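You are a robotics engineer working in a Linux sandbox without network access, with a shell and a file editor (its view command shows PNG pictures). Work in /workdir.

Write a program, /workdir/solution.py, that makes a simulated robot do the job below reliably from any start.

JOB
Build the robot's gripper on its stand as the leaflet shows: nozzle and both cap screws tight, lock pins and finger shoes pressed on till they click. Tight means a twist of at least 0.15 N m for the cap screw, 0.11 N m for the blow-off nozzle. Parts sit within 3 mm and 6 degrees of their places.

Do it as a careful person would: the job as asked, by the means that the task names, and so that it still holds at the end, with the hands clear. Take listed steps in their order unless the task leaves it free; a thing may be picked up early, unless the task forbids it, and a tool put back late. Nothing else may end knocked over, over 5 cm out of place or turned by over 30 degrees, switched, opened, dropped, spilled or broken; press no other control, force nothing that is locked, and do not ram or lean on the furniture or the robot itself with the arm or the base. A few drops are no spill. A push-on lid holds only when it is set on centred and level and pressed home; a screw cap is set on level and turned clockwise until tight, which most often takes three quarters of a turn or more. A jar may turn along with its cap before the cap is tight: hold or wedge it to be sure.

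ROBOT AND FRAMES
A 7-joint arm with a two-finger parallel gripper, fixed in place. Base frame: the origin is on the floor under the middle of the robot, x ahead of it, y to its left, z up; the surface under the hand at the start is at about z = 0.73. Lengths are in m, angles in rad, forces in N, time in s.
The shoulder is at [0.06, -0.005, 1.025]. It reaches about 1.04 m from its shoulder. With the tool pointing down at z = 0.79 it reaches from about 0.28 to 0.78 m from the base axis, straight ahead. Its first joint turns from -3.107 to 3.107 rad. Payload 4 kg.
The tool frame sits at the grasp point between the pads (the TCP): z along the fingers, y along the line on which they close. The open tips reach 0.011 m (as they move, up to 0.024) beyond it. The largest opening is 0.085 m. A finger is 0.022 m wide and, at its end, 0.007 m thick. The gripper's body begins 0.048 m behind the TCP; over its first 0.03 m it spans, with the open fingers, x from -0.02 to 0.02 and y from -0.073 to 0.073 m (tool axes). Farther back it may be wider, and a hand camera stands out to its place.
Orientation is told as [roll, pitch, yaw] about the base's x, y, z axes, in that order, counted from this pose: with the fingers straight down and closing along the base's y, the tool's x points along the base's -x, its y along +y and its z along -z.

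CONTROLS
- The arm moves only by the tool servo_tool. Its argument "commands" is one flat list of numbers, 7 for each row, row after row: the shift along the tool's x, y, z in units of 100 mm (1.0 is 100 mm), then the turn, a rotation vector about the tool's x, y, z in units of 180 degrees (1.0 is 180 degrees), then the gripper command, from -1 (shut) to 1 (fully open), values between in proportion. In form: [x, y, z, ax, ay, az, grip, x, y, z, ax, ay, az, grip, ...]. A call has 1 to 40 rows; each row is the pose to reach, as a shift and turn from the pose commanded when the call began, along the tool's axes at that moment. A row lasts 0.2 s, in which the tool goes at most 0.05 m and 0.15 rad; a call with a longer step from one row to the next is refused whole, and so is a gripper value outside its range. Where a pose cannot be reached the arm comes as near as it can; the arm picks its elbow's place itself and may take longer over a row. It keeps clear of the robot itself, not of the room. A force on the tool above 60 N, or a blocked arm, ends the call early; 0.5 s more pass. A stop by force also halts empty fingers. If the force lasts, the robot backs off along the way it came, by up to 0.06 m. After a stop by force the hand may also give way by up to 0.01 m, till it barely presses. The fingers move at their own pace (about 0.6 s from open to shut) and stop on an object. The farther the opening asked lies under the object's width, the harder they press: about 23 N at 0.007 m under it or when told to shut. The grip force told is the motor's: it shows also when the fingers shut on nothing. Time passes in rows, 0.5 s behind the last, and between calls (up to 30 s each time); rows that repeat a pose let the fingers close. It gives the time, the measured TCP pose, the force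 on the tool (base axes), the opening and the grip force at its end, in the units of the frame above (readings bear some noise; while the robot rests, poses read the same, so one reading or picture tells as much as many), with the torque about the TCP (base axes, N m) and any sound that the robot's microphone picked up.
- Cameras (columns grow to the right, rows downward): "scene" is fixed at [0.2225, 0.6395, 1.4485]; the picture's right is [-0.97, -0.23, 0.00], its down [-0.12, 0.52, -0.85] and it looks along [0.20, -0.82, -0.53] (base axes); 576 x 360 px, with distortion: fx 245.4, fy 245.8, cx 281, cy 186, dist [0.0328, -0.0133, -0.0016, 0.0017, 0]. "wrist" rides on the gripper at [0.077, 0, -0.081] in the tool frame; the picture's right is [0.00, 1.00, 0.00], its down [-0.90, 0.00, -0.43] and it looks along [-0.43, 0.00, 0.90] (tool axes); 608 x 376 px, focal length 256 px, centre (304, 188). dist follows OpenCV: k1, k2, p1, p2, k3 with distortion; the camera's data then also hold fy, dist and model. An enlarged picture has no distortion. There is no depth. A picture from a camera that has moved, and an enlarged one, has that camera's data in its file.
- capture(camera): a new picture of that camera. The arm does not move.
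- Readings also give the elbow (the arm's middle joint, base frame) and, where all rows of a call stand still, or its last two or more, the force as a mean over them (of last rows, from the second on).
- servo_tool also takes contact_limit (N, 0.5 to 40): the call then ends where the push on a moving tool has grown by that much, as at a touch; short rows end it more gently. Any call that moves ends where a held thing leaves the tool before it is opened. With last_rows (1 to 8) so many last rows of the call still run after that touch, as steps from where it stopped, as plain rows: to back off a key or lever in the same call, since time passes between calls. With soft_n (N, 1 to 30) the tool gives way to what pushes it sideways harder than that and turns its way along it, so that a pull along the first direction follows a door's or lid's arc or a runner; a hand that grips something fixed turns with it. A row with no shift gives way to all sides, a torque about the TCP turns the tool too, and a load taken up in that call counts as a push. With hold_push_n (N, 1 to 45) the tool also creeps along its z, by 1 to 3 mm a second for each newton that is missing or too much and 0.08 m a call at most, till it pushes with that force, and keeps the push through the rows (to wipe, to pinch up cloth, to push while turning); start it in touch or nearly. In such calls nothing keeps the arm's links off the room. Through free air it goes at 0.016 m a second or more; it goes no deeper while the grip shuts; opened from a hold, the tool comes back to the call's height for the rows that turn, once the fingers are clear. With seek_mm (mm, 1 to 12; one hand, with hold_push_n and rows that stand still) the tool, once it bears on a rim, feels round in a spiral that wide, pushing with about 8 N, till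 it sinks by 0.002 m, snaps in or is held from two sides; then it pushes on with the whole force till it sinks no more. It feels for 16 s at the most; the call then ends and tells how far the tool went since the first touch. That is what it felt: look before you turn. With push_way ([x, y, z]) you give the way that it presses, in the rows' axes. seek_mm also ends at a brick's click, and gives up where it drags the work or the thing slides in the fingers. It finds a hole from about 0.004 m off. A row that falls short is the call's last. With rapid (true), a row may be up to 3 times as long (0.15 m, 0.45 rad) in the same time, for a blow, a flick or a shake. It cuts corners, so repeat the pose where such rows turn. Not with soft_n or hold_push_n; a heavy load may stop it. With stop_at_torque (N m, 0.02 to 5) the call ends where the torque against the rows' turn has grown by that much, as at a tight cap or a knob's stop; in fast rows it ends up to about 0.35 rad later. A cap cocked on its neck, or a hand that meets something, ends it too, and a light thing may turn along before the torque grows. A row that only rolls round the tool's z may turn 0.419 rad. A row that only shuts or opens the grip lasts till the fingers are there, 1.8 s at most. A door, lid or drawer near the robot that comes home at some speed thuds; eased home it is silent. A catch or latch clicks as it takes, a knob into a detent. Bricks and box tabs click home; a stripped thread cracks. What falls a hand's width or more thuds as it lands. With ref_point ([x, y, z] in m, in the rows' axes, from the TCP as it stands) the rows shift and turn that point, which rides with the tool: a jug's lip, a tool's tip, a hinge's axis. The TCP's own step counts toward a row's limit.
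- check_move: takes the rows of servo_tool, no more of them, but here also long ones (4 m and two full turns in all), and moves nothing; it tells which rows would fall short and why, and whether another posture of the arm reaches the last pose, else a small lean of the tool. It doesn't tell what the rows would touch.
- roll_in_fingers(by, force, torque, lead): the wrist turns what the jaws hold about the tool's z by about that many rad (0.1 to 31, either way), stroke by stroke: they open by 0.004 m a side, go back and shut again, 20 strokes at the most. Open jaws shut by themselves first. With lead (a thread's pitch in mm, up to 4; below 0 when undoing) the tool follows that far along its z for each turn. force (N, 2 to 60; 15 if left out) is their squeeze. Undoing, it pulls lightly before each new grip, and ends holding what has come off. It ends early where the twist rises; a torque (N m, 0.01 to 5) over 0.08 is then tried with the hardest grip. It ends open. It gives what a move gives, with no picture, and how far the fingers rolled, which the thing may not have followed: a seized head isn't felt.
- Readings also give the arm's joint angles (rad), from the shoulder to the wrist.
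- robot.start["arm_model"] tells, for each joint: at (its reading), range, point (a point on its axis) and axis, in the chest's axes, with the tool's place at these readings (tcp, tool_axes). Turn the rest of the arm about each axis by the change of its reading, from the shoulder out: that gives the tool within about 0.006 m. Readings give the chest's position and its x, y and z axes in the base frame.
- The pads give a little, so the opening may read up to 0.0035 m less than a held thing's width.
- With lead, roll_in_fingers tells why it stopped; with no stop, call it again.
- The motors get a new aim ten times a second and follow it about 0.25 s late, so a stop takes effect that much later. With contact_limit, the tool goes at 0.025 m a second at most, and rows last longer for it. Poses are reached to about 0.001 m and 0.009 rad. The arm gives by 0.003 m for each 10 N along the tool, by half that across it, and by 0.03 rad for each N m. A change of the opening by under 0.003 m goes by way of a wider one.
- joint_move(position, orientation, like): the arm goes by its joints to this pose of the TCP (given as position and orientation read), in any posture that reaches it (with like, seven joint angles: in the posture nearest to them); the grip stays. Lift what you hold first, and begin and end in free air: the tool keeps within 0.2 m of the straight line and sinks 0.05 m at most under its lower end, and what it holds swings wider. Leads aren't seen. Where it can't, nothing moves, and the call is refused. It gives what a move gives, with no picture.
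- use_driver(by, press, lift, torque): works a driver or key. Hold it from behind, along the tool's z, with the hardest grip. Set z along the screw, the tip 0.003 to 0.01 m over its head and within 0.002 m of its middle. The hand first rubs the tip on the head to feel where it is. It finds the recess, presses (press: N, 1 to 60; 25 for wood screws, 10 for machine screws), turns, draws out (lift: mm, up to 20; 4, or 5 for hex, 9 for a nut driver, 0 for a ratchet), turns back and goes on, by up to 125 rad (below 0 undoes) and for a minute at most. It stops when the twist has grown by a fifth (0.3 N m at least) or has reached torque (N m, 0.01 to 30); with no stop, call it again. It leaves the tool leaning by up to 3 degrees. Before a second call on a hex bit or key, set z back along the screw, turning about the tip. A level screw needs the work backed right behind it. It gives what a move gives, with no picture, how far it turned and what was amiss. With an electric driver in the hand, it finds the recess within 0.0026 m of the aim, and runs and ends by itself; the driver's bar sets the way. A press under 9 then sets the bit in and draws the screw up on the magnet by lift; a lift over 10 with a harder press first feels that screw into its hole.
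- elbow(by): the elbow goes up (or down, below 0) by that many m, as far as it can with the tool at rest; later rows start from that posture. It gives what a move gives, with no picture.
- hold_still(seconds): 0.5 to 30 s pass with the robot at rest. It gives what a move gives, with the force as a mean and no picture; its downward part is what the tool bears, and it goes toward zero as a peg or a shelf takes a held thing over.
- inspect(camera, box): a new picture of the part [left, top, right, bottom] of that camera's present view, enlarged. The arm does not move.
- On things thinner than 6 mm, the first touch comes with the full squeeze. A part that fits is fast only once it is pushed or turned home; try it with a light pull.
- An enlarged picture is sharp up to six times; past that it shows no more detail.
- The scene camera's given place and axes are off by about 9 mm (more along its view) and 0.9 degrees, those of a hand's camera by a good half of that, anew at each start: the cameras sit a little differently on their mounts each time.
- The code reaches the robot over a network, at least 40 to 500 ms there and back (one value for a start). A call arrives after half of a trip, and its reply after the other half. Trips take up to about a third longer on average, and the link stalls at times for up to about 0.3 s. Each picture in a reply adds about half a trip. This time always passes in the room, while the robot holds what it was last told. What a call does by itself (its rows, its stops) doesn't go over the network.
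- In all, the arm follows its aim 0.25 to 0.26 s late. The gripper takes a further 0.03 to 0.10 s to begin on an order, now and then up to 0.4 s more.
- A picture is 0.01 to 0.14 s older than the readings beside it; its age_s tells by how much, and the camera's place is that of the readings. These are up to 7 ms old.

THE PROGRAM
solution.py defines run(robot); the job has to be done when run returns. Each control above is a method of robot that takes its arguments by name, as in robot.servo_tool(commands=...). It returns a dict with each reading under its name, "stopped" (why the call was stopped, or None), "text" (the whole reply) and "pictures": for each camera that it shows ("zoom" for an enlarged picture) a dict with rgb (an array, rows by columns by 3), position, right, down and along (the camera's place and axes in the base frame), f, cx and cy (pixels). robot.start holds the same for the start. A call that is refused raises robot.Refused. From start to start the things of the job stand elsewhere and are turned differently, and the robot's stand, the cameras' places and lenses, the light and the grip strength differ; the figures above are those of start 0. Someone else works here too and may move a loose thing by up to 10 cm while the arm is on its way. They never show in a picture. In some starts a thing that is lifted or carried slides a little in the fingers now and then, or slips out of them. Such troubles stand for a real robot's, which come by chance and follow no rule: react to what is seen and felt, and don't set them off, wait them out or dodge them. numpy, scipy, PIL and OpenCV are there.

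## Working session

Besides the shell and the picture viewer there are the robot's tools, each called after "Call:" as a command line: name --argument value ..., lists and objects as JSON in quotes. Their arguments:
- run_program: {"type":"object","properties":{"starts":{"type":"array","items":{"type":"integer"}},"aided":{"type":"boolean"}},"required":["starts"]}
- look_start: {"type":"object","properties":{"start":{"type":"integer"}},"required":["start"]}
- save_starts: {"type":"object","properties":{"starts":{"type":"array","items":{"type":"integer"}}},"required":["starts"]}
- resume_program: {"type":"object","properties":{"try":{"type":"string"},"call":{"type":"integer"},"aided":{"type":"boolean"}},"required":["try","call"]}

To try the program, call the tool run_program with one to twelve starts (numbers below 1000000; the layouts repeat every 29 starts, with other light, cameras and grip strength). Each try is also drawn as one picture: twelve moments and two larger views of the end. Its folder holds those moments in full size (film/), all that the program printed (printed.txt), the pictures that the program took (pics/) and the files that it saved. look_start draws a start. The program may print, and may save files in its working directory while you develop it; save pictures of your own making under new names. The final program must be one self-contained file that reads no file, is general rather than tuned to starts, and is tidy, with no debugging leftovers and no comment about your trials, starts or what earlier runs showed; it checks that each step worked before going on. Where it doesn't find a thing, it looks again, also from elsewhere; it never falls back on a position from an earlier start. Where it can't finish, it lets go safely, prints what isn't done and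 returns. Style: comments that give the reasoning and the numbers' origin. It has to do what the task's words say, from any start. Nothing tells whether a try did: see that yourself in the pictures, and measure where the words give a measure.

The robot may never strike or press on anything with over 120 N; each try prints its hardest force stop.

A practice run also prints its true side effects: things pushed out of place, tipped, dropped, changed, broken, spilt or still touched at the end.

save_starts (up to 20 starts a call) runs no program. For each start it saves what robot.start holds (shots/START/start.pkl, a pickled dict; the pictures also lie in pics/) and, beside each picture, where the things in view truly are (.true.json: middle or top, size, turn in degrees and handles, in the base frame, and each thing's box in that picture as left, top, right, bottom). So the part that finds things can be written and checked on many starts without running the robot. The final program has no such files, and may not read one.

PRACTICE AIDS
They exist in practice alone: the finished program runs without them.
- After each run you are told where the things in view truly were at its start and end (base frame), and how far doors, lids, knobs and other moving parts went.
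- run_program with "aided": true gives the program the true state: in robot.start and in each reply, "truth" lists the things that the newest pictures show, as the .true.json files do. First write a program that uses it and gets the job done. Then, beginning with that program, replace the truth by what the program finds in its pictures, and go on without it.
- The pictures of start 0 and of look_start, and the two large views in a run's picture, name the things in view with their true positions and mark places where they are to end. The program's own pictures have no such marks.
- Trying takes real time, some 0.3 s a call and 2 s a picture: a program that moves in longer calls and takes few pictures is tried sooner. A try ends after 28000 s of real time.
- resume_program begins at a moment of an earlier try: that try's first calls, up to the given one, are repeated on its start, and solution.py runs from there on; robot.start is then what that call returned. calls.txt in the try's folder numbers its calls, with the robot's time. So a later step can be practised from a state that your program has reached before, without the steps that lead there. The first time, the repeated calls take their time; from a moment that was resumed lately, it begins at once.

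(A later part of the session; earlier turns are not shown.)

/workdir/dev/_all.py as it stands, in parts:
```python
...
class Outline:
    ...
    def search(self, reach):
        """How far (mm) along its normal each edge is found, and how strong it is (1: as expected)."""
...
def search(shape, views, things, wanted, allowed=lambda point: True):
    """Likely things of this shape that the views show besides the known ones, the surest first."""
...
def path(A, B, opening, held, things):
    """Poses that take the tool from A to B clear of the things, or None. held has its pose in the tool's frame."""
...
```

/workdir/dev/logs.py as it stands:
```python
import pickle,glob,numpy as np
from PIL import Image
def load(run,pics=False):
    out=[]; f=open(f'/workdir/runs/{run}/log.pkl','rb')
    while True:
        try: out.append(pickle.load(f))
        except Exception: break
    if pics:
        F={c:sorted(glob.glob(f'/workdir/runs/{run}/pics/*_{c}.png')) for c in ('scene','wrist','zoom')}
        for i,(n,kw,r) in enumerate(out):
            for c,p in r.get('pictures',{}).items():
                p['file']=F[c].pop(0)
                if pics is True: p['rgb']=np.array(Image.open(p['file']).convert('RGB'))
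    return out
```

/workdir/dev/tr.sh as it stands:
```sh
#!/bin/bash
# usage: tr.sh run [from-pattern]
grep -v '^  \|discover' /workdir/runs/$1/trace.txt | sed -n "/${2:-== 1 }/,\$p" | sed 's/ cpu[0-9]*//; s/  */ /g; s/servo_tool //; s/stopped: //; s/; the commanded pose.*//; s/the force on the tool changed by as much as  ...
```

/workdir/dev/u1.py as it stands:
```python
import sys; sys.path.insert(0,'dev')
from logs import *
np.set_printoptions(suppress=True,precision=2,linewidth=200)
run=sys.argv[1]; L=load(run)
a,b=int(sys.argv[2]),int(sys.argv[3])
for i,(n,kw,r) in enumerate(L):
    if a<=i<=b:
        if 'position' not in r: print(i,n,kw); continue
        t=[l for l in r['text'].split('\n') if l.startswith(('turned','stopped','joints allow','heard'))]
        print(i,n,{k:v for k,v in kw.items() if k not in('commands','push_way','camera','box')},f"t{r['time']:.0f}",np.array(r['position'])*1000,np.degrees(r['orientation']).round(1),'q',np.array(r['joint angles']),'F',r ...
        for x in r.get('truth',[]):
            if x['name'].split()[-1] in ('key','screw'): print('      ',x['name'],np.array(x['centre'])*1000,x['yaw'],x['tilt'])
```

```bash
cd /workdir; cat > dev/e1.py <<'E'
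"""every key entry: tool heights/forces relative to the last successful entry"""
import sys; sys.path.insert(0,'dev')
from logs import *
np.set_printoptions(suppress=True,precision=1,linewidth=200)
run=sys.argv[1]; L=load(run); a,b=int(sys.argv[2]),int(sys.argv[3])
for i,(n,kw,r) in enumerate(L):
    if a<=i<=b:
        if 'position' not in r: print(i,n); continue
        print(i,n,len(kw.get('commands',[]))//7,{k:v for k,v in kw.items() if k not in('commands','push_way','camera','box')},f"t{r['time']:.0f}",np.array(r['position'])*1000,np.degrees(r['orientation']).round(1),'F',r.get('contact_force'),(r['stopped'] or '')[:14],len(r.get('truth',[])),list(r['pictures']))
E
python3 dev/e1.py 023_start2 396 434
```

```text
396 servo_tool 4 {'hold_push_n': 5} t911 [614.8 159.6 912.9] [  0.1   8.6 -70.7] F [-0.1, 2.0, 4.4]  15 []
397 servo_tool 9 {'hold_push_n': 5} t913 [615.  159.2 912.9] [  0.1   8.5 -70.7] F [-0.2, 2.1, 2.7]  15 []
398 servo_tool 32 {'stop_at_torque': 0.12} t920 [614.9 162.2 911.9] [-0.5  8.8 57.8] F [0.6, 0.3, 1.8] stopped in row 15 []
399 servo_tool 1 {} t921 [615.1 161.  912. ] [-0.1  8.  62. ] F [-1.7, -2.1, 0.5]  15 []
400 servo_tool 37 {'stop_at_torque': 0.24} t925 [616.6 161.9 912.7] [-0.2  7.8 48.9] F [-0.8, -0.6, -0.6] stopped in row 15 []
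401 servo_tool 9 {} t927 [615.8 161.8 941.1] [-0.5  8.4 52.9] F [-0.7, -0.1, -0.6]  15 []
402 servo_tool 39 {} t936 [616.5  27.9 943.2] [ -0.6   8.  -84.7] F [-0.6, 0.4, -0.5]  15 []
403 servo_tool 5 {} t938 [616.8  28.  926.9] [ -0.6   8.  -84.7] F [0.6, 0.9, -0.1]  15 []
404 servo_tool 9 {'contact_limit': 4} t940 [616.7  28.1 924.2] [ -0.4   7.9 -84.7] F [0.1, -0.6, -0.1] stopped in row 15 []
405 servo_tool 4 {'hold_push_n': 5} t942 [616.9  28.1 924.1] [ -0.4   7.9 -84.7] F [-1.6, 0.3, 5.0]  15 []
406 servo_tool 9 {'hold_push_n': 5} t944 [617.4  28.  924.3] [ -0.5   7.9 -84.4] F [-1.2, 0.1, 4.6]  15 []
407 servo_tool 2 {} t945 [615.6  28.3 927.2] [ -0.6   8.  -84.4] F [-0.1, 1.2, -0.2]  15 []
408 servo_tool 3 {} t946 [614.6  27.4 923.4] [ -0.6   8.4 -84.9] F [0.0, -1.1, -0.3]  15 []
409 servo_tool 3 {} t948 [616.8  27.1 926.6] [ -0.5   8.4 -84.9] F [0.1, 0.1, -1.0]  15 []
410 servo_tool 9 {'contact_limit': 4} t949 [617.3  26.9 924.5] [ -0.5   8.4 -84.9] F [-0.1, 0.4, -0.1] stopped in row 15 []
411 servo_tool 4 {'hold_push_n': 5} t950 [617.5  26.9 924.4] [ -0.5   8.4 -84.9] F [-0.2, 0.5, 5.3]  15 []
412 servo_tool 9 {'hold_push_n': 5} t953 [618.1  27.3 924.3] [ -0.5   8.3 -84.9] F [-1.3, 0.4, 3.5]  15 []
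413 servo_tool 2 {} t954 [616.8  27.7 926.1] [ -0.5   8.1 -84.9] F [0.0, 0.3, -0.1]  15 []
414 servo_tool 21 {} t959 [634.6 334.1 887.4] [  -0.6    8.3 -149.9] F [-0.2, 0.5, -0.3]  16 []
415 servo_tool 17 {'contact_limit': 2} t962 [634.4 334.2 875.1] [  -0.6    8.3 -149.9] F [-0.4, 0.2, -0.8] stopped in row 16 []
416 servo_tool 4 {'hold_push_n': 2} t964 [634.4 334.3 875.1] [  -0.6    8.3 -149.9] F [0.0, 0.2, 2.6]  16 []
417 servo_tool 3 {} t965 [634.2 333.6 896.6] [  -0.2    8.  -150.4] F [-0.5, 0.2, -1.4]  16 []
418 inspect
419 servo_tool 21 {} t970 [614.7  27.4 943.6] [ -0.4   8.  -85.2] F [0.9, -0.3, -0.6]  15 []
420 servo_tool 5 {} t972 [614.7  27.6 926. ] [ -0.4   8.  -85.2] F [0.7, 0.9, -0.6]  15 []
421 servo_tool 3 {} t973 [615.3  27.1 926.8] [ -0.4   8.  -85.2] F [0.6, -0.3, -0.5]  15 []
422 servo_tool 3 {} t975 [617.5  28.3 926.5] [ -0.4   8.  -85.2] F [0.6, 0.1, -0.4]  15 []
423 servo_tool 3 {} t976 [616.2  28.6 927.2] [ -0.4   8.  -85.2] F [0.4, 0.8, -0.8]  15 []
424 servo_tool 9 {'contact_limit': 4} t978 [615.8  28.7 924.3] [ -0.4   8.  -85.2] F [-0.2, -0.5, 1.1] stopped in row 15 []
425 servo_tool 4 {'hold_push_n': 5} t979 [615.9  28.7 924.2] [ -0.4   8.  -85.2] F [-0.2, -0.4, 4.4]  15 []
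426 servo_tool 9 {'hold_push_n': 5} t982 [616.9  29.1 924.4] [ -0.6   7.8 -85.3] F [-0.9, 0.1, 5.4]  15 []
427 servo_tool 2 {} t983 [615.7  28.1 926.7] [ -0.7   7.9 -85.3] F [0.4, -0.2, -0.3]  15 []
428 servo_tool 3 {} t984 [614.8  27.5 924.2] [  0.    8.1 -84.7] F [0.5, -0.8, 1.2]  15 []
429 servo_tool 3 {} t985 [615.6  27.6 926. ] [ -0.1   8.2 -84.7] F [0.9, 0.0, 0.4]  15 []
430 servo_tool 9 {'contact_limit': 4} t987 [616.   27.4 924.4] [ -0.1   8.2 -84.7] F [0.4, 0.1, 0.9] stopped in row 15 []
431 servo_tool 4 {'hold_push_n': 5} t988 [616.1  27.4 924.4] [ -0.1   8.2 -84.7] F [-0.6, 0.5, 6.1]  15 []
432 servo_tool 9 {'hold_push_n': 5} t991 [616.2  27.4 924.4] [ -0.1   8.3 -84.5] F [0.0, 0.1, 4.6]  15 []
433 servo_tool 2 {} t992 [615.   27.4 926.5] [ -0.4   8.3 -84.5] F [-0.5, 0.6, -1.0]  15 []
434 servo_tool 9 {'contact_limit': 20} t994 [615.3  27.4 950.7] [ -0.3   8.3 -84.5] F [0.2, -0.3, -0.5]  15 []
```

```bash
cd /workdir; python3 - <<'E'
import sys; sys.path.insert(0,'dev')
from logs import *
L=load('023_start2')
for x in L[405][2]['truth']:
    if x['name'].split()[-1] in('key','screw'): print(x)
print(L[405][2]['text'])
E
python3 dev/u1.py 023_start2 401 412 | grep -v "^4" | cut -c1-100
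```

```text
{'name': 'cap screw', 'centre': [0.613, 0.029, 0.794], 'size': [0.013, 0.013, 0.026], 'yaw': -177.0, 'tilt': 0, 'foot_top_z': [0.781, 0.807]}
{'name': 'cap screw', 'centre': [0.616, 0.161, 0.787], 'size': [0.013, 0.013, 0.026], 'yaw': -92.0, 'tilt': 0, 'foot_top_z': [0.774, 0.8]}
{'name': 't-handle hex key', 'centre': [0.617, 0.029, 0.869], 'size': [0.072, 0.018, 0.124], 'yaw': 5.0, 'tilt': 1, 'foot_top_z': [0.807, 0.932]}
time: 941.5
position: [0.6169, 0.0281, 0.9241]
orientation: [-0.007, 0.138, -1.478]
contact_force: [-1.6, 0.3, 5.0]
mean force: [-1.02, 0.03, 3.85]
wrist_torque: [-0.02, 0.13, 0.01]
gripper_width: 0.0719
grip_force: 23.5
joint angles: [-0.052, 0.702, -0.047, 1.246, -0.113, 1.218, 1.719]
elbow: [0.3318, -0.0188, 1.3469]
joints allow a turn about the tool's z of: [5.411, -2.094]
chest position: [-0.0002, 0.0001, 1.0248]
chest axes: [[1.0, 0.0, 0.0001], [0.0, 1.0, 0.0], [-0.0001, 0.0, 1.0]]
       cap screw [613.  29. 794.] -177.0 0
       cap screw [616. 161. 787.] -92.0 0
       t-handle hex key [615. 161. 886.] 143.0 1
       cap screw [613.  29. 794.] -177.0 0
       cap screw [616. 161. 787.] -92.0 0
       t-handle hex key [616.  28. 888.] 5.0 1
       cap screw [613.  29. 794.] -177.0 0
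       cap screw [616. 161. 787.] -92.0 0
       t-handle hex key [616.  29. 872.] 5.0 1
       cap screw [613.  29. 794.] -177.0 0
       cap screw [616. 161. 787.] -92.0 0
       t-handle hex key [616.  29. 869.] 5.0 1
       cap screw [613.  29. 794.] -177.0 0
       cap screw [616. 161. 787.] -92.0 0
       t-handle hex key [617.  29. 869.] 5.0 1
       cap screw [613.  29. 794.] 178.0 0
       cap screw [616. 161. 787.] -92.0 0
       t-handle hex key [617.  28. 869.] 6.0 1
       cap screw [613.  29. 794.] 178.0 0
       cap screw [616. 161. 787.] -92.0 0
       t-handle hex key [615.  29. 872.] 6.0 1
       cap screw [613.  29. 794.] 178.0 0
       cap screw [616. 161. 787.] -92.0 0
       t-handle hex key [614.  28. 868.] 5.0 1
       cap screw [613.  29. 794.] 178.0 0
       cap screw [616. 161. 787.] -92.0 0
       t-handle hex key [617.  28. 872.] 5.0 1
       cap screw [613.  29. 794.] 178.0 0
       cap screw [616. 161. 787.] -92.0 0
       t-handle hex key [617.  28. 869.] 5.0 1
       cap screw [613.  29. 794.] 178.0 0
       cap screw [616. 161. 787.] -92.0 0
       t-handle hex key [617.  28. 869.] 5.0 1
       cap screw [613.  29. 794.] 175.0 0
       cap screw [616. 161. 787.] -92.0 0
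       t-handle hex key [618.  28. 869.] 5.0 1
```

```bash
cd /workdir; python3 - <<'E'
import sys; sys.path.insert(0,'dev')
from logs import *
L=load('023_start2')
print(L[0][2]['arm_model'])
E
ls runs | tr '\n' ' '; grep -h "use_driver" runs/*/trace.txt | cut -c1-330 | head -30
```

```text
{'at': [0.32062, 0.51138, 0.7833, 1.41215, -0.36076, 1.36328, -2.67018], 'range': [[-3.05433, 3.05433], [-2.19911, 2.19911], [-3.05433, 3.05433], [0.03491, 2.53073], [-3.05433, 3.05433], [-2.04204, 2.04204], [-3.05433, 3.05433]], 'point': [[0.06, 0.0, -0.1284], [0.0617, -0.0051, 0.0], [0.1614, 0.0213, 0.1835], [0.2614, 0.0593, 0.3647], [0.4455, -0.0279, 0.3199], [0.5379, -0.0748, 0.2982], [0.5382, -0.0748, 0.1307]], 'axis': [[0.0, 0.0, 1.0], [-0.3152, 0.949, 0.0], [-0.4645, -0.1543, -0.8721], [0.3607, 0.8664, -0.3454], [-0.872, 0.4446, 0.2046], [0.4542, 0.8909, 0.0001], [-0.0014, 0.0006, 1.0]], 'slides': [False, False, False, False, False, False, False], 'tcp': [0.5384, -0.0748, -0.0113], 'tool_axes': [[-1.0, 0.0, -0.0014], [0.0, 1.0, -0.0006], [0.0014, -0.0006, -1.0]]}
002_start1 004_start0 005_start0 006_start0 007_start0 008_start0 009_start0 010_start0 011_start1 012_start1 013_start1 014_start13 014_start21 014_start28 014_start9 015_start13 015_start20 015_start21 015_start9 016_start20 016_start21 016_start22 016_start23 016_start24 016_start25 016_start27 016_start28 016_start6 016_start7 016_start8 016_start9 017_start1 017_start18 017_start3 018_start1 018_start3 019_start1 019_start3 020_start0 020_start10 020_start21 020_start3 020_start6 021_start3 022_start1 022_start16 022_start3 022_start9 023_start0 023_start1 023_start10 023_start13 023_start16 023_start2 023_start20 023_start26 023_start4 023_start6 023_start7 023_start9 [386 870s cpu104]    . use_driver {'by': 60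, 'press': 10, 'lift': 5, 'torque': 0.25} | turned: 3.683 | stopped: the bit has found no recess 
[388 934s cpu104]    . use_driver {'by': 60, 'press': 10, 'lift': 5, 'torque': 0.25} | turned: 10.367 
[391 1006s cpu105]    . use_driver {'by': 60, 'press': 10, 'lift': 5, 'torque': 0.25} | turned: 5.428 
[395 1056s cpu105]    . use_driver {'by': 60, 'press': 10, 'lift': 5, 'torque': 0.25} | turned: 2.112 | stopped: the bit has found no recess 
[397 1124s cpu105]    . use_driver {'by': 60, 'press': 10, 'lift': 5, 'torque': 0.25} | turned: 0.0 | stopped: the bit has found no recess 
[399 1141s cpu105]    . use_driver {'by': 60, 'press': 10, 'lift': 5, 'torque': 0.25} | turned: 0.087 | stopped: the twist has grown 
[406 1216s cpu105]    . use_driver {'by': 60, 'press': 10, 'lift': 5, 'torque': 0.25} | turned: 0.0 | stopped: the bit has found no recess 
[408 1284s cpu106]    . use_driver {'by': 60, 'press': 10, 'lift': 5, 'torque': 0.25} | turned: 2.286 | stopped: the bit has found no recess 
[412 1318s cpu106]    . use_driver {'by': 60, 'press': 10, 'lift': 5, 'torque': 0.25} | turned: 0.0 | stopped: the bit has found no recess 
[414 1350s cpu106]    . use_driver {'by': 60, 'press': 10, 'lift': 5, 'torque': 0.25} | turned: 3.316 | stopped: the bit has found no recess 
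[418 1417s cpu106]    . use_driver {'by': 60, 'press': 10, 'lift': 5, 'torque': 0.25} | turned: 6.475 
[420 1489s cpu106]    . use_driver {'by': 60, 'press': 10, 'lift': 5, 'torque': 0.25} | turned: 5.253 
[422 1555s cpu106]    . use_driver {'by': 60, 'press': 10, 'lift': 5, 'torque': 0.25} | turned: 0.0 | stopped: the bit has found no recess 
[424 1568s cpu106]    . use_driver {'by': 60, 'press': 10, 'lift': 5, 'torque': 0.25} | turned: 2.025 | stopped: the twist has grown 
[271 618s cpu60]    . use_driver {'by': 60, 'press': 10, 'lift': 5, 'torque': 0.25} | turned: 0.0 | stopped: the bit has found no recess 
[273 686s cpu60]    . use_driver {'by': 60, 'press': 10, 'lift': 5, 'torque': 0.25} | turned: 0.0 | stopped: the bit has found no recess 
[275 753s cpu60]    . use_driver {'by': 60, 'press': 10, 'lift': 5, 'torque': 0.25} | turned: 0.0 | stopped: the bit has found no recess 
[277 809s cpu60]    . use_driver {'by': 60, 'press': 10, 'lift': 5, 'torque': 0.25} | turned: 4.73 
[280 884s cpu60]    . use_driver {'by': 60, 'press': 10, 'lift': 5, 'torque': 0.25} | turned: 4.904 
[282 956s cpu60]    . use_driver {'by': 60, 'press': 10, 'lift': 5, 'torque': 0.25} | turned: 4.73 
[284 1025s cpu60]    . use_driver {'by': 60, 'press': 10, 'lift': 5, 'torque': 0.25} | turned: 0.0 | stopped: the bit has found no recess 
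[288 1072s cpu60]    . use_driver {'by': 60, 'press': 10, 'lift': 5, 'torque': 0.25} | turned: 0.07 | stopped: the twist has grown 
[297 1157s cpu61]    . use_driver {'by': 60, 'press': 10, 'lift': 5, 'torque': 0.25} | turned: 5.096 
[301 1210s cpu61]    . use_driver {'by': 60, 'press': 10, 'lift': 5, 'torque': 0.25} | turned: 6.126 
[305 1282s cpu61]    . use_driver {'by': 60, 'press': 10, 'lift': 5, 'torque': 0.25} | turned: 9.669 
[309 1350s cpu61]    . use_driver {'by': 60, 'press': 10, 'lift': 5, 'torque': 0.25} | turned: 0.0 | stopped: the bit has found no recess 
[311 1417s cpu61]    . use_driver {'by': 60, 'press': 10, 'lift': 5, 'torque': 0.25} | turned: 0.0 | stopped: the bit has found no recess 
[313 1484s cpu61]    . use_driver {'by': 60, 'press': 10, 'lift': 5, 'torque': 0.25} | turned: 0.0 | stopped: the bit has found no recess 
[317 1554s cpu61]    . use_driver {'by': 60, 'press': 10, 'lift': 5, 'torque': 0.25} | turned: 0.0 | stopped: the bit has found no recess 
[319 1621s cpu62]    . use_driver {'by': 60, 'press': 10, 'lift': 5, 'torque': 0.25} | turned: 0.0 | stopped: the bit has found no recess 
```

```bash
cd /workdir; cat > dev/e2.py <<'E'
import sys,re
for run in sys.argv[1:]:
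    out=[];on=False
    for l in open(f'/workdir/runs/{run}/trace.txt'):
        if '== 8' in l: on=True; out.append('\n  8:')
        if '== 10' in l: on=False
        if not on: continue
        if "'contact_limit': 4}" in l: out.append('r'+re.search(r'row (\d+)',l)[1] if 'row' in l else '?')
        elif ' entered' in l: out.append('E'+re.search(r'(-\d\.\d?) *\]',l)[1]+' ')
        elif ' tip ' in l: out.append('T')
        elif 'driven' in l: out.append('DONE\n   ')
        elif 'TROUBLE' in l: out.append('!!'+l.split(':')[-1].strip()[:30])
        elif ' plan' in l: out.append('('+' '.join(l.split()[4:6])+')')
        elif 'stroke 0.2' in l: out.append('slow'+l.split('yaw')[1].split('F')[0])
        elif 'heard' in l: out.append('<'+l.split('heard')[1][:20].strip()+'>')
    print(run,''.join(out))
E
python3 dev/e2.py 023_start{0,1,2,4,6,9,10,16,20,26}
```

```text
023_start0 
  8:(8/8 w72)Tr9E-3.8 r8E-4.1 r6r9E-4. r7E-5.1 E-5.1 E-5.3 E-5.1 r7r7Tr9E-4.1 r5r4Tr9E-4.3 slow -13.7 tq [0.01, -0.07, 0.09] DONE
   r6r7Tr6r6!!the key does not go into the sT
  8:(0/0 w18)Tr9E-4.4 r9E-4.3 r9E-4.1 r7r6Tr9E-4.1 r9E-4.1 r7r7TE-4.2 r9E-4.3 r9E-4. r5r6Tr8r8!!the key does not go into the sT
  8:(0/0 w18)Tr9E-3.9 slow -86.0 tq [0.02, 0.01, 0.03] DONE
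   T(8/8 w72)T
023_start1 
  8:(8/8 w72)Tr9E-4.5 E-4.7 r9E-4.5 r9E-4.5 E-4.7 E-4.5 r8E-4.5 r7E-4.2 r9E-4.3 slow -20.4 tq [-0.04, -0.02, 0.09] DONE
   r6r6Tr7r4!!the key does not go into the sT
  8:(0/0 w18)TE-4.5 r9E-4.3 r9E-4.5 r9E-4.4 E-4.4 r9E-4.2 r9E-4.4 r9E-4.3 r7E-4.3 slow 35.5 tq [0.01, 0.0, 0.14] DONE
   T(15/8 w18)T!!the arm did not get there (it T!!the hex key is not to be seen!!the hex key is not to be seen!!the hex key is not to be seen!!the hex key is not to be seen!!the hex key is not to be seen
023_start2 
  8:(8/8 w72)Tr9E-4.2 r9E-4.2 r8E-4.1 r9E-4.2 r9E-4.1 r6r9E-4.2 r9E-4.1 r9E-3.9 r8E-3.8 slow -41.0 tq [0.0, 0.01, 0.15] DONE
   r6r4Tr6r6!!the key does not go into the sT
  8:(0/0 w18)Tr9E-3.9 r6r5Tr6r7E-3.8 r7r5Tr9E-4. r9E-4.1 r9E-4. r10E-4. r5E-3.8 r7r9E-4.1 r9E-4. slow 36.4 tq [-0.01, -0.01, 0.07] DONE
   T
023_start4 
  8:(8/8 w72)<: thud | stopped in>!!the hex key has left the finge
  8:(NONE)(NONE)(NONE)(NONE)(45/45 w72)T(0/0 w18)Tr9E-4.8 r8E-4.5 E-4.3 E-4.6 E-4.6 r4r6Tr8E-4.5 r6r6TE-6.3 E-4.7 !!the hex key has left the finge
  8:!!the fingers do not get to the 
  8:!!the fingers do not get to the 
  8:!!the fingers do not get to the 
  8:!!the fingers do not get to the 
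023_start6 
  8:(8/8 w72)Tr9E-4.7 r9E-4.7 r9E-4.9 r7r9E-4.7 r6E-4.8 r7r7TE-5. E-4.8 r9E-4.8 r9E-4.7 slow 150.1 tq [-0.01, -0.02, 0.09] DONE
   r9E-4.8 r8r9E-4.6 r9E-4.6 r7E-4.7 r9E-4.8 r7E-4.3 r9E-4.4 r6r5Tr6E-4.7 E-4.8 slow 147.6 tq [-0.01, 0.06, 0.05] DONE
   T
023_start9 
  8:(15/15 w72)Tr7r6Tr9E-4.2 r9E-4. r9E-4.1 r4r4Tr9E-4.2 r6E-4.2 r9E-4.1 r9E-3.8 r6E-3.8 r8E-3.9 slow -57.8 tq [0.01, -0.02, 0.1] DONE
   r5r5Tr6r5!!the key does not go into the sTT
  8:(0/0 w18)T?E-5.7 ?E-6.4 ?E-6. <: thud, thud | stops>!!the hex key has left the finge
  8:!!the fingers do not get to the 
  8:!!the fingers do not get to the 
  8:!!the fingers do not get to the 
  8:!!the fingers do not get to the 
023_start10 
  8:(15/15 w72)Tr9E-4.7 r6r4Tr9E-4.6 r9E-4.4 r9E-4. r7E-4.2 r5E-4.1 r9E-4.1 r9E-3.9 r9E-4. slow -63.4 tq [0.04, 0.02, 0.11] DONE
   r6r5Tr4r5!!the key does not go into the sT
  8:(8/0 w18)TE-4.9 r7r7TE-8.2 E-7.2 E-6.5 <: thud, thud | stopp>!!the hex key has left the finge
  8:!!the fingers do not get to the 
  8:!!the fingers do not get to the 
  8:!!the fingers do not get to the 
  8:!!the fingers do not get to the 
023_start16 
  8:(22/22 w72)Tr9E-4.1 r8E-4. r9E-3.8 r5E-3.9 r9r6Tr7E-4.3 r9E-3.9 r9E-3.9 r6r9E-3.6 r6r6Tr9E-4.2 r9E-3.7 slow 165.0 tq [-0.01, -0.05, 0.09] DONE
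   r6r6E-3.8 r9E-3.5 r9r4Tr6r6!!the key does not go into the sT
  8:(4/0 w18)Tr9E-4. r9E-3.9 r9E-3.9 r9E-4.1 r9E-4. r3r6TE-7.5 E-6.8 E-5.7 E-6.1 E-6.6 !!the screw does not come tightTTT
  8:!!the fingers do not get to the 
  8:!!the fingers do not get to the 
  8:!!the fingers do not get to the 
  8:!!the fingers do not get to the 
023_start20 
  8:(15/15 w72)Tr9E-4.3 r9E-4.1 r5r6E-4. r7E-4.1 r3r6Tr4E-4.3 r9E-4.2 r9E-4.1 r9E-4.1 r9E-4.1 r9E-3.9 slow 120.6 tq [-0.02, -0.06, 0.05] DONE
   r9E-4.1 r9E-3.7 r9E-3.8 r9E-3.7 r9E-3.7 r9E-3.6 r8E-3.7 r9E-3.5 r8r9Tr6r6!!the key does not go into the sT
  8:(8/0 w72)Tr9E-4.1 slow -74.1 tq [0.01, 0.03, 0.09] DONE
   T(15/15 w72)T
023_start26 
  8:(8/8 w72)Tr9E-4.7 r5r5Tr9E-4.9 r4r6Tr5r5!!the key does not go into the sT
  8:(9/0 w72)Tr9E-4.5 E-4.7 r6r7Tr9E-4.6 E-4.6 r5r4TE-4.8 r9E-4.7 E-4.6 slow -5.5 tq [-0.07, -0.01, 0.08] DONE
   E-4.7 r9E-4.7 r9E-4.8 r9E-4.7 r9E-4.9 E-4.8 r9E-4.8 r9E-4.5 r9E-4.8 slow -31.7 tq [-0.05, 0.05, 0.09] DONE
   T(8/8 w72)(8/8 w72)T
```

```bash
cd /workdir; cat > dev/e1.py <<'E'
import sys; sys.path.insert(0,'dev')
from logs import *
np.set_printoptions(suppress=True,precision=1,linewidth=250)
run=sys.argv[1]; L=load(run); a,b=int(sys.argv[2]),int(sys.argv[3]); names=sys.argv[4].split(',') if len(sys.argv)>4 else ['key','screw']
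for i,(n,kw,r) in enumerate(L):
    if a<=i<=b:
        if 'position' not in r: print(i,n); continue
        p=np.array(r['position'])*1000
        T=sorted((x for x in r.get('truth',[]) if x['name'].split()[-1] in names),key=lambda x:np.linalg.norm((np.array(x['centre'])*1000-p)[:2]))[:2]; T.sort(key=lambda x:x['name'])
        print(i,len(kw.get('commands',[]))//7 or n,*[f'{k[:4]}{v}' for k,v in kw.items() if k not in('commands','push_way','camera','box')],f"t{r['time']:.0f}",*p.round(1),'|',*np.degrees(r['orientation']).round().astype(int),'F',*np.round(r.get('contact_force')).astype(int),f"w{r['gripper_width']*1000:.1f}",'STOP' if r['stopped'] else '',*[l for l in r['text'].split('\n') if l.startswith('heard')],*[f"| {x['name'].split()[-1]} {' '.join(str(round(c*1000)) for c in x['centre'])} y{x['yaw']:.0f} t{x['tilt']}" for x in T])
E
grep -n "plan\|thud\|tip\|entered" runs/023_start9/trace.txt | tail -12 | cut -c1-150; grep -n "plan\|thud\|tip\|entered" runs/023_start10/trace.txt | tail -9 | cut -c1-150;
```

```text
154:[374 825s cpu83]  entered [-0.3  0.5 -3.8] F [0.1 1.8 4.6] top 71.6
159:[381 849s cpu83]  entered [-0.1  0.5 -3.8] F [-1.3  1.6  3.3] top 70.8
164:[388 873s cpu83]  entered [ 0.2  0.7 -3.9] F [-1.3 -0.6  4.4] top 70.0
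178:[415 933s cpu84]  tip [-2.4 -1.5  3.1] 1.1deg err [1.4 1.4 0.1] dyaw -0.1 tilt 1/1
188:[434 973s cpu85]  tip [1.5 1.4 0.5] 1.1deg err [0.5 1.2 3.2] dyaw -0.1 tilt 1/2
195:[447 1013s cpu86]  tip [-2.3  0.4  9. ] 0.2deg err [0.8 1.6 0.1] dyaw 0.1 tilt 0/1
215:[470 1062s cpu94]  plan 0/0 w18 o30/30 c0.2/0.0 at[  0. -12.]
230:[484 1090s cpu94]  tip [ -3.8 -12.8  12.4] 6.7deg err [-6.9  8.1 -0.2] dyaw 0.3 tilt 7/5
235:[488 1101s cpu94]  entered [ 0.6 -0.9 -5.7] F [-0.3  0.9 -0.7] top 76.7
241:[492 1120s cpu94]  entered [ 0.9 -0.5 -6.4] F [ 0.2 -0.3 -1. ] top 75.9
247:[496 1139s cpu94]  entered [-0.2 -0.4 -6. ] F [-1.1  0.  -0.6] top 75.1
248:[497 1146s cpu94]    . servo_tool {'stop_at_torque': 0.12} | heard: thud, thud | stops so far: 1, the hardest at 60 N | stopped in row 32: the hel
186:[421 946s cpu91]  tip [-0.1  0.   0.1] 0.1deg err [ 1.3  0.1 -0.7] dyaw -0.1 tilt 0/1
197:[442 990s cpu99]  plan 8/0 w18 o30/30 c0.4/0.0 at[  0. -12.]
201:[455 1015s cpu99]  tip [-13.6  11.   12.1] 8.8deg err [ 2.2  1.3 -0.5] dyaw -0.9 tilt 9/7
202:[461 1030s cpu100]  entered [ 0.7  0.3 -4.9] F [-0.3  0.6  3.7] top 77.2
212:[480 1076s cpu101]  tip [-11.5 -14.4  -0.4] 9.2deg err [-2.4  4.2 -0.5] dyaw 0.7 tilt 9/3
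213:[483 1086s cpu101]  entered [-0.1  0.3 -8.2] F [-0.6  0.  -0.7] top 76.2
215:[490 1109s cpu101]  entered [ 0.4  1.  -7.2] F [ 0.  -1.7 -0.9] top 75.4
217:[497 1131s cpu101]  entered [ 0.3  0.4 -6.5] F [-0.6 -0.3 -0.5] top 74.6
219:[499 1142s cpu101]    . servo_tool {} | heard: thud, thud | stopped in row 17: the held thing left the tool; the commanded pose is now the measure
```

```bash
cd /workdir; python3 dev/e1.py 023_start9 409 416;  python3 dev/e1.py 023_start9 470 498; sed -n '172,232p' runs/023_start9/trace.txt | cut -c1-170 | grep -v "press 5"
```

```text
409 9 hold5 t921 618.3 -168.5 938.0 | 0 14 -48 F 0 -1 5 w71.9  | screw 613 -171 794 y26 t0 | key 618 -169 869 y42 t1
410 1 t922 618.1 -168.3 938.0 | 0 14 -48 F 1 -1 2 w71.9  | screw 613 -171 794 y26 t0 | key 618 -169 869 y42 t1
411 26 t928 630.6 155.8 898.7 | 0 14 -150 F 0 1 -1 w71.9  | screw 616 -39 787 y-170 t0 | key 629 156 830 y-60 t1
412 17 cont2 t930 631.7 154.9 888.7 | 0 14 -150 F 0 0 1 w71.9 STOP | screw 616 -39 787 y-170 t0 | key 630 155 820 y-60 t1
413 4 hold2 t931 631.7 154.8 888.7 | 0 14 -150 F 0 -1 3 w71.9  | screw 616 -39 787 y-170 t0 | key 630 155 820 y-60 t1
414 3 t933 634.0 155.9 907.7 | 0 15 -150 F 0 0 -2 w71.9  | screw 616 -39 787 y-170 t0 | key 633 156 839 y-60 t1
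415 inspect
416 26 t939 614.2 -172.0 955.1 | 1 15 -48 F 0 1 0 w71.9  | screw 613 -171 794 y26 t0 | key 614 -172 886 y42 t1
470 inspect
471 17 t1071 539.2 114.7 928.5 | 0 0 -88 F 1 1 0 w29.7  | screw 616 -39 787 y-169 t0 | key 548 115 809 y-88 t10
472 inspect
473 2 cont6 t1073 540.2 115.4 909.4 | 0 0 -88 F 0 0 -1 w29.7  | screw 616 -39 787 y-169 t0 | key 548 115 809 y-88 t10
474 3 cont6 t1074 539.6 114.6 904.1 | 0 0 -88 F 0 0 1 w29.7  | screw 616 -39 787 y-169 t0 | key 548 115 809 y-88 t10
475 3 cont6 t1075 540.5 113.4 905.8 | 0 0 -88 F 0 1 0 w29.7  | screw 616 -39 787 y-169 t0 | key 548 115 809 y-88 t10
476 3 cont6 t1077 541.2 114.3 904.8 | 0 0 -88 F 0 -1 1 w29.7  | screw 616 -39 787 y-169 t0 | key 548 115 809 y-88 t10
477 10 cont6 t1079 540.5 114.3 884.6 | 0 0 -88 F 1 -1 0 w29.7  | screw 616 -39 787 y-169 t0 | key 548 115 809 y-88 t10
478 1 t1080 540.9 114.3 884.9 | 1 0 -88 F 2 0 0 w18.9  | screw 616 -39 787 y-169 t0 | key 549 115 809 y-88 t8
479 2 cont20 t1081 540.6 114.6 892.0 | 1 0 -88 F 2 1 -1 w18.9  | screw 616 -39 787 y-169 t0 | key 548 116 816 y-88 t8
480 20 t1086 634.0 156.3 900.2 | 0 1 -150 F 1 0 0 w18.6  | screw 616 -39 787 y-169 t0 | key 637 154 823 y-150 t5
481 17 cont2 t1088 634.2 156.5 897.2 | 0 1 -150 F 0 0 1 w18.6 STOP | screw 616 -39 787 y-169 t0 | key 637 154 820 y-150 t5
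482 4 hold2 t1089 634.3 156.5 897.1 | 0 1 -150 F 1 0 3 w18.6  | screw 616 -39 787 y-169 t0 | key 637 154 820 y-150 t5
483 3 t1090 634.9 156.0 906.3 | 0 0 -150 F 0 0 0 w18.6  | screw 616 -39 787 y-169 t0 | key 637 153 829 y-150 t5
484 inspect
485 20 t1096 610.1 -170.9 963.4 | 6 2 -110 F 0 1 0 w18.2  | screw 613 -171 794 y10 t0 | key 621 -172 886 y-111 t8
486 5 t1097 610.6 -170.5 946.5 | 6 2 -110 F -1 0 0 w18.2  | screw 613 -171 794 y10 t0 | key 621 -171 870 y-111 t8
487 3 t1099 611.4 -171.2 950.3 | 6 2 -110 F 1 0 0 w18.2  | screw 613 -171 794 y10 t0 | key 622 -172 873 y-111 t8
488 9 cont4 t1101 612.0 -171.9 940.8 | 6 2 -110 F 0 1 -1 w18.2  | screw 613 -171 794 y10 t0 | key 623 -173 864 y-111 t8
489 32 stop0.12 t1108 616.0 -174.9 941.7 | 6 2 8 F -1 -1 0 w18.2  | screw 613 -171 794 y10 t0 | key 610 -167 865 y7 t6
490 36 t1116 613.9 -170.6 952.2 | 6 2 -109 F 0 0 0 w18.2  | screw 613 -171 794 y10 t0 | key 623 -169 875 y-109 t6
491 3 t1118 613.0 -170.7 949.6 | 6 2 -109 F -1 0 0 w18.2  | screw 613 -171 794 y10 t0 | key 622 -169 873 y-109 t6
492 9 cont4 t1120 613.6 -171.4 939.3 | 6 2 -109 F 0 0 -1 w18.2  | screw 613 -171 794 y10 t0 | key 623 -170 862 y-109 t6
493 32 stop0.12 t1127 616.6 -174.8 939.8 | 6 2 8 F 0 -2 -1 w18.2  | screw 613 -171 794 y10 t0 | key 611 -167 863 y8 t6
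494 36 t1135 612.8 -171.3 952.6 | 6 2 -109 F 0 -1 0 w18.2  | screw 613 -171 794 y10 t0 | key 622 -170 875 y-109 t6
495 3 t1136 612.8 -171.2 948.2 | 6 2 -108 F 1 -2 -1 w18.2  | screw 613 -171 794 y10 t0 | key 622 -170 871 y-108 t6
496 9 cont4 t1139 612.8 -171.2 938.8 | 6 2 -108 F -1 0 -1 w18.2  | screw 613 -171 794 y10 t0 | key 622 -170 861 y-108 t6
497 32 stop0.12 t1146 617.3 -175.2 937.4 | 7 2 8 F -1 0 1 w0.0 STOP heard: thud, thud | screw 613 -171 794 y10 t0 | screw 616 -39 787 y-169 t0
498 1 t1147 617.1 -175.0 938.1 | 6 2 8 F 0 1 0 w8.2  | screw 613 -171 794 y10 t0 | screw 616 -39 787 y-169 t0
[407 917s cpu84]    . servo_tool {'contact_limit': 4} | stopped in row 5: the force on the tool changed by as much as was asked; the commanded pose now lies on the row's 
[412 930s cpu84]    . servo_tool {'contact_limit': 2} | stopped in row 7: the force on the tool changed by as much as was asked; the commanded pose now lies on the row's 
[413 931s cpu84]  press 2 None z 31.7 F [ 0.  -1.2  3.2]
[415 933s cpu84]  tip [-2.4 -1.5  3.1] 1.1deg err [1.4 1.4 0.1] dyaw -0.1 tilt 1/1
[419 944s cpu85]    . servo_tool {'contact_limit': 4} | stopped in row 6: the force on the tool changed by as much as was asked; the commanded pose now lies on the row's 
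[425 953s cpu85]    . servo_tool {'contact_limit': 4} | stopped in row 5: the force on the tool changed by as much as was asked; the commanded pose now lies on the row's 
[428 958s cpu85] !! TROUBLE <run_path>.Trouble: the key does not go into the screw
[431 970s cpu85]    . servo_tool {'contact_limit': 2} | stopped in row 13: the force on the tool changed by as much as was asked; the commanded pose now lies on the row's
[432 971s cpu85]  press 2 None z 28.2 F [-0.9  0.5  2.6]
[434 973s cpu85]  tip [1.5 1.4 0.5] 1.1deg err [0.5 1.2 3.2] dyaw -0.1 tilt 1/2
[439 983s cpu85]    . servo_tool {'contact_limit': 7} | stopped in row 9: the force on the tool changed by as much as was asked; the commanded pose now lies on the row's 
[441 1002s cpu85]    . servo_tool {'hold_push_n': 10, 'seek_mm': 4} | the tool went since the first touch: [0.001, -0.0004, 0.0001] 
[441 1002s cpu85]  press 10 None z 26.3 F [-0.7 -0.5  8.3]
[444 1010s cpu86]    . servo_tool {'contact_limit': 2} | stopped in row 6: the force on the tool changed by as much as was asked; the commanded pose now lies on the row's
[445 1012s cpu86]  press 2 None z 37.3 F [-0.3  1.   3.2]
[447 1013s cpu86]  tip [-2.3  0.4  9. ] 0.2deg err [0.8 1.6 0.1] dyaw 0.1 tilt 0/1
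[452 1024s cpu86]  lowered [ 1.5 -0.5  0. ] F [0.  0.6 6.4]
[454 1028s cpu86] == 8 tightening the screws
[455 1034s cpu88]    . servo_tool {} | stops so far: 1, the hardest at 60 N | stopped in row 13: the force on the tool passed its limit at 60 N (the readings are from aft
[457 1039s cpu88]    . servo_tool {} | stops so far: 1, the hardest at 60 N 
[458 1042s cpu88]    . servo_tool {'contact_limit': 3} | stops so far: 1, the hardest at 60 N | stopped in row 12: the force on the tool changed by as much as was asked; 
[459 1044s cpu88]    . servo_tool {'hold_push_n': 4} | stops so far: 1, the hardest at 60 N 
[459 1044s cpu88]  press 4 None z 101.0 F [0.3 0.7 3.9]
[460 1045s cpu88]    . servo_tool {} | stops so far: 1, the hardest at 60 N 
[460 1045s cpu88]  tap cap screw 4 rise 0.0 top 76.8
[461 1048s cpu88]    . servo_tool {} | stops so far: 1, the hardest at 60 N 
[463 1051s cpu88]    . servo_tool {} | stops so far: 1, the hardest at 60 N 
[465 1055s cpu88]    . servo_tool {} | stops so far: 1, the hardest at 60 N 
[466 1055s cpu89]  measure cap screw [66. -2. 64.] b0.94 err [ 0.6  0.6 -0.3] tilt 0/0
[467 1059s cpu89]    . servo_tool {} | stops so far: 1, the hardest at 60 N 
[469 1062s cpu89]    . servo_tool {} | stops so far: 1, the hardest at 60 N 
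[470 1062s cpu89]  measure hex key [-214.  -58.   79.] b0.00 err [ 9.6 -5.3 -0.1] dyaw -3.3 tilt 0/10
[470 1062s cpu90]  measure hex key [-217.  -58.   90.] b0.00 err [ 9.4 -2.4 11.1] dyaw -0.5 tilt 0/10
[470 1062s cpu93]  measure hex key [-219.  -75.   77.] b0.48 err [-7.2  0.3 -1.7] dyaw 0.4 tilt 4/10
[470 1062s cpu93]  measure hex key [-219.  -74.   90.] b0.49 err [-6.9 -0.2 11.2] dyaw -0.1 tilt 0/10
[470 1062s cpu94]  plan 0/0 w18 o30/30 c0.2/0.0 at[  0. -12.]
[471 1071s cpu94]    . servo_tool {} | stops so far: 1, the hardest at 60 N 
[473 1073s cpu94]    . servo_tool {'contact_limit': 6} | stops so far: 1, the hardest at 60 N 
[474 1074s cpu94]    . servo_tool {'contact_limit': 6} | stops so far: 1, the hardest at 60 N 
[475 1075s cpu94]    . servo_tool {'contact_limit': 6} | stops so far: 1, the hardest at 60 N 
[476 1077s cpu94]    . servo_tool {'contact_limit': 6} | stops so far: 1, the hardest at 60 N 
[477 1079s cpu94]    . servo_tool {'contact_limit': 6} | stops so far: 1, the hardest at 60 N 
[478 1080s cpu94]    . servo_tool {} | stops so far: 1, the hardest at 60 N 
[479 1081s cpu94]    . servo_tool {'contact_limit': 20} | stops so far: 1, the hardest at 60 N 
[479 1081s cpu94]  pick True width 18.9
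[480 1086s cpu94]    . servo_tool {} | stops so far: 1, the hardest at 60 N 
[481 1088s cpu94]    . servo_tool {'contact_limit': 2} | stops so far: 1, the hardest at 60 N | stopped in row 4: the force on the tool changed by as much as was asked; t
[482 1089s cpu94]    . servo_tool {'hold_push_n': 2} | stops so far: 1, the hardest at 60 N 
[482 1089s cpu94]  press 2 None z 40.4 F [1.1 0.4 3. ]
[483 1090s cpu94]    . servo_tool {} | stops so far: 1, the hardest at 60 N 
[484 1090s cpu94]  tip [ -3.8 -12.8  12.4] 6.7deg err [-6.9  8.1 -0.2] dyaw 0.3 tilt 7/5
[485 1096s cpu94]    . servo_tool {} | stops so far: 1, the hardest at 60 N 
[486 1097s cpu94]    . servo_tool {} | stops so far: 1, the hardest at 60 N 
```

```bash
cd /workdir; bash dev/tr.sh 023_start13 "== 0" 200 | head -50; grep -n "discover\|^\[[0-9]* [0-9]*s cpu[0-9]*\]    \." runs/023_start13/trace.txt | head -16 | cut -c1-250
```

```text
[0 0s] == 0 finding the things
[61 88s] leaflet [ 64. 276. 130.] b0.68 cam [ 0. -2.2 -7. ] bias [-1.2 0.1 0.1]
[67 106s] measure hex key [230. 133. 65.] b0.59 err [-1.2 0.5 -1.4] dyaw -0.0 tilt 0/0
[67 106s] measure hex key [224. 137. 62.] b0.65 err [ 5.6 2. -4. ] dyaw -0.2 tilt 7/0
[74 144s] measure jaw sensor [-318. -103. 22.] b0.93 err [-1.8 -0.1 0.9] tilt 0/0
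[74 144s] measure jaw sensor [-318. -103. 22.] b0.67 err [-1.7 -0.1 0.5] tilt 0/0
[78 156s] measure lock pin [-138. -87. 26.] b0.90 err [-1.8 0.1 0.2] tilt 4/4
[78 156s] measure lock pin [-137. -87. 18.] b0.40 err [-2.6 -0.6 -8.3] tilt 0/4
[78 156s] == 1 clearing the stand
[78 156s] == 2 mounting the plate
[82 172s] measure adapter plate [449. -35. 6.] b0.76 err [-0.5 0.2 -1.2] dyaw -0.4 tilt 0/0
[82 172s] measure adapter plate [449. -35. 7.] b0.78 err [-0.6 0. 0. ] dyaw -0.4 tilt 0/0
[82 172s] plan 0/0 w54 o66/66 c0.1/0.3 at[ 0. -4.]
[91 188s] pick True width 54.1
[93 194s] hold [0. 0. 0.] 0.0deg err [-1. -0.1 0.6] dyaw -0.1 tilt 0/0
[97 200s] . cl7 | row 9: touch
[98 202s] press 5 None z 46.4 F [0.1 3.1 2.1]
[99 218s] . seek | went: [-0.0005, 0.0004, -0.0007] 
[99 218s] press 10 None z 46.2 F [12.7 6.2 3. ]
[99 218s] !! TROUBLE <run_path>.Trouble: the adapter plate stays 6 mm above its place
[104 229s] hold [0. 0. 0.] 0.0deg err [-1.7 -0.2 -0.1] dyaw 0.7 tilt 0/5
[109 236s] . cl7 | row 6: touch
[109 236s] lowered [-0.8 -0.6 -0.3] F [ 0.5 0.4 -1.3]
[111 240s] == 2 mounting the plate
[115 245s] measure adapter plate [ 381. -230. 6.] b0.83 err [-1.2 -0.9 -0.7] dyaw 0.2 tilt 0/0
[115 245s] measure adapter plate [ 381. -231. 7.] b0.81 err [-1.3 -0.9 0. ] dyaw 0.2 tilt 0/0
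[115 245s] plan 0/0 w54 o66/66 c0.0/0.3 at[ 0. -4.]
[123 258s] pick True width 54.2
[125 265s] hold [0. 0. 0.] 0.0deg err [-0.4 0.7 0.1] dyaw -0.1 tilt 0/1
[130 272s] . cl7 | row 8: touch
[131 274s] press 5 None z 46.3 F [1.5 1.6 0.4]
[132 290s] . seek | went: [-0.0008, 0.0002, -0.0002] 
[132 290s] press 10 None z 46.2 F [10.8 4. 2.3]
[132 290s] !! TROUBLE <run_path>.Trouble: the adapter plate stays 6 mm above its place
[135 299s] hold [0. 0. 0.] 0.0deg err [-1.6 -0.6 -1.1] dyaw 0.3 tilt 0/4
[139 305s] . cl7 | row 6: touch
[139 305s] lowered [-1.5 1.1 -0.3] F [ 0.4 -0.5 -2.6]
[141 308s] == 2 mounting the plate
[145 313s] measure adapter plate [ 381. -232. 6.] b0.82 err [-2. -0.5 -0.5] dyaw -0.2 tilt 0/0
[145 313s] measure adapter plate [ 381. -232. 7.] b0.82 err [-2.1 -0.5 0. ] dyaw -0.2 tilt 0/0
[145 313s] plan 0/0 w54 o66/66 c0.0/0.3 at[ 0. -4.]
[155 329s] pick True width 54.2
[157 336s] hold [0. 0. 0.] 0.0deg err [-0.8 0.3 0.3] dyaw -0.5 tilt 0/1
[162 343s] . cl7 | row 10: touch
[163 345s] press 5 None z 46.7 F [-0.5 0.6 3.4]
[164 362s] . seek | went: [-0.0008, -0.0004, -0.0006] 
[164 362s] press 10 None z 46.0 F [0.9 2.2 6.3]
[164 362s] !! TROUBLE <run_path>.Trouble: the adapter plate stays 6 mm above its place
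[167 370s] hold [0. 0. 0.] 0.0deg err [-1.1 -0.2 -0.1] dyaw -0.5 tilt 0/5
[171 376s] . cl7 | row 6: touch
3:[61 88s cpu9]  discover tray [-240.  -10.   14.] b0.68
6:[67 106s cpu11]  discover hex key [224. 137.  62.] b0.65
7:[67 106s cpu16]  discover key holder [230. 133.  17.] b0.87
8:[67 106s cpu18]  discover adapter plate [449. -35.   7.] b0.84
9:[67 106s cpu21]  discover gripper body [  -1. -147.   27.] b0.77
10:[67 106s cpu23]  discover nozzle [-174.   38.   59.] b0.92
11:[67 106s cpu27]  discover finger shoe [-274.  -15.   38.] b0.72 [-201.  -42.   38.] b0.70
14:[74 144s cpu37]  discover jaw sensor [-318. -103.   22.] b0.67
17:[78 156s cpu42]  discover lock pin [-280.  109.   18.] b0.72 [-138.  -87.   26.] b0.90
18:[78 156s cpu47]  discover finger [141. -66.  28.] b0.93 [197. -64.  28.] b0.86
19:[78 156s cpu49]  discover cap screw [10. 79. 13.] b0.85 [-354. -101.   13.] b0.76
20:[78 156s cpu51]  discover dowel [-382.  -14.   13.] b0.76 [-216.  124.   13.] b0.52
28:[97 200s cpu52]    . servo_tool {'contact_limit': 7} | stopped in row 9: the force on the tool changed by as much as was asked; the commanded pose now lies on the row's line, as far along as the tool got 
30:[99 218s cpu52]    . servo_tool {'hold_push_n': 10, 'seek_mm': 4} | the tool went since the first touch: [-0.0005, 0.0004, -0.0007] 
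34:[109 236s cpu53]    . servo_tool {'contact_limit': 7} | stopped in row 6: the force on the tool changed by as much as was asked; the commanded pose now lies on the row's line, as far along as the tool got 
42:[130 272s cpu54]    . servo_tool {'contact_limit': 7} | stopped in row 8: the force on the tool changed by as much as was asked; the commanded pose now lies on the row's line, as far along as the tool got 
```

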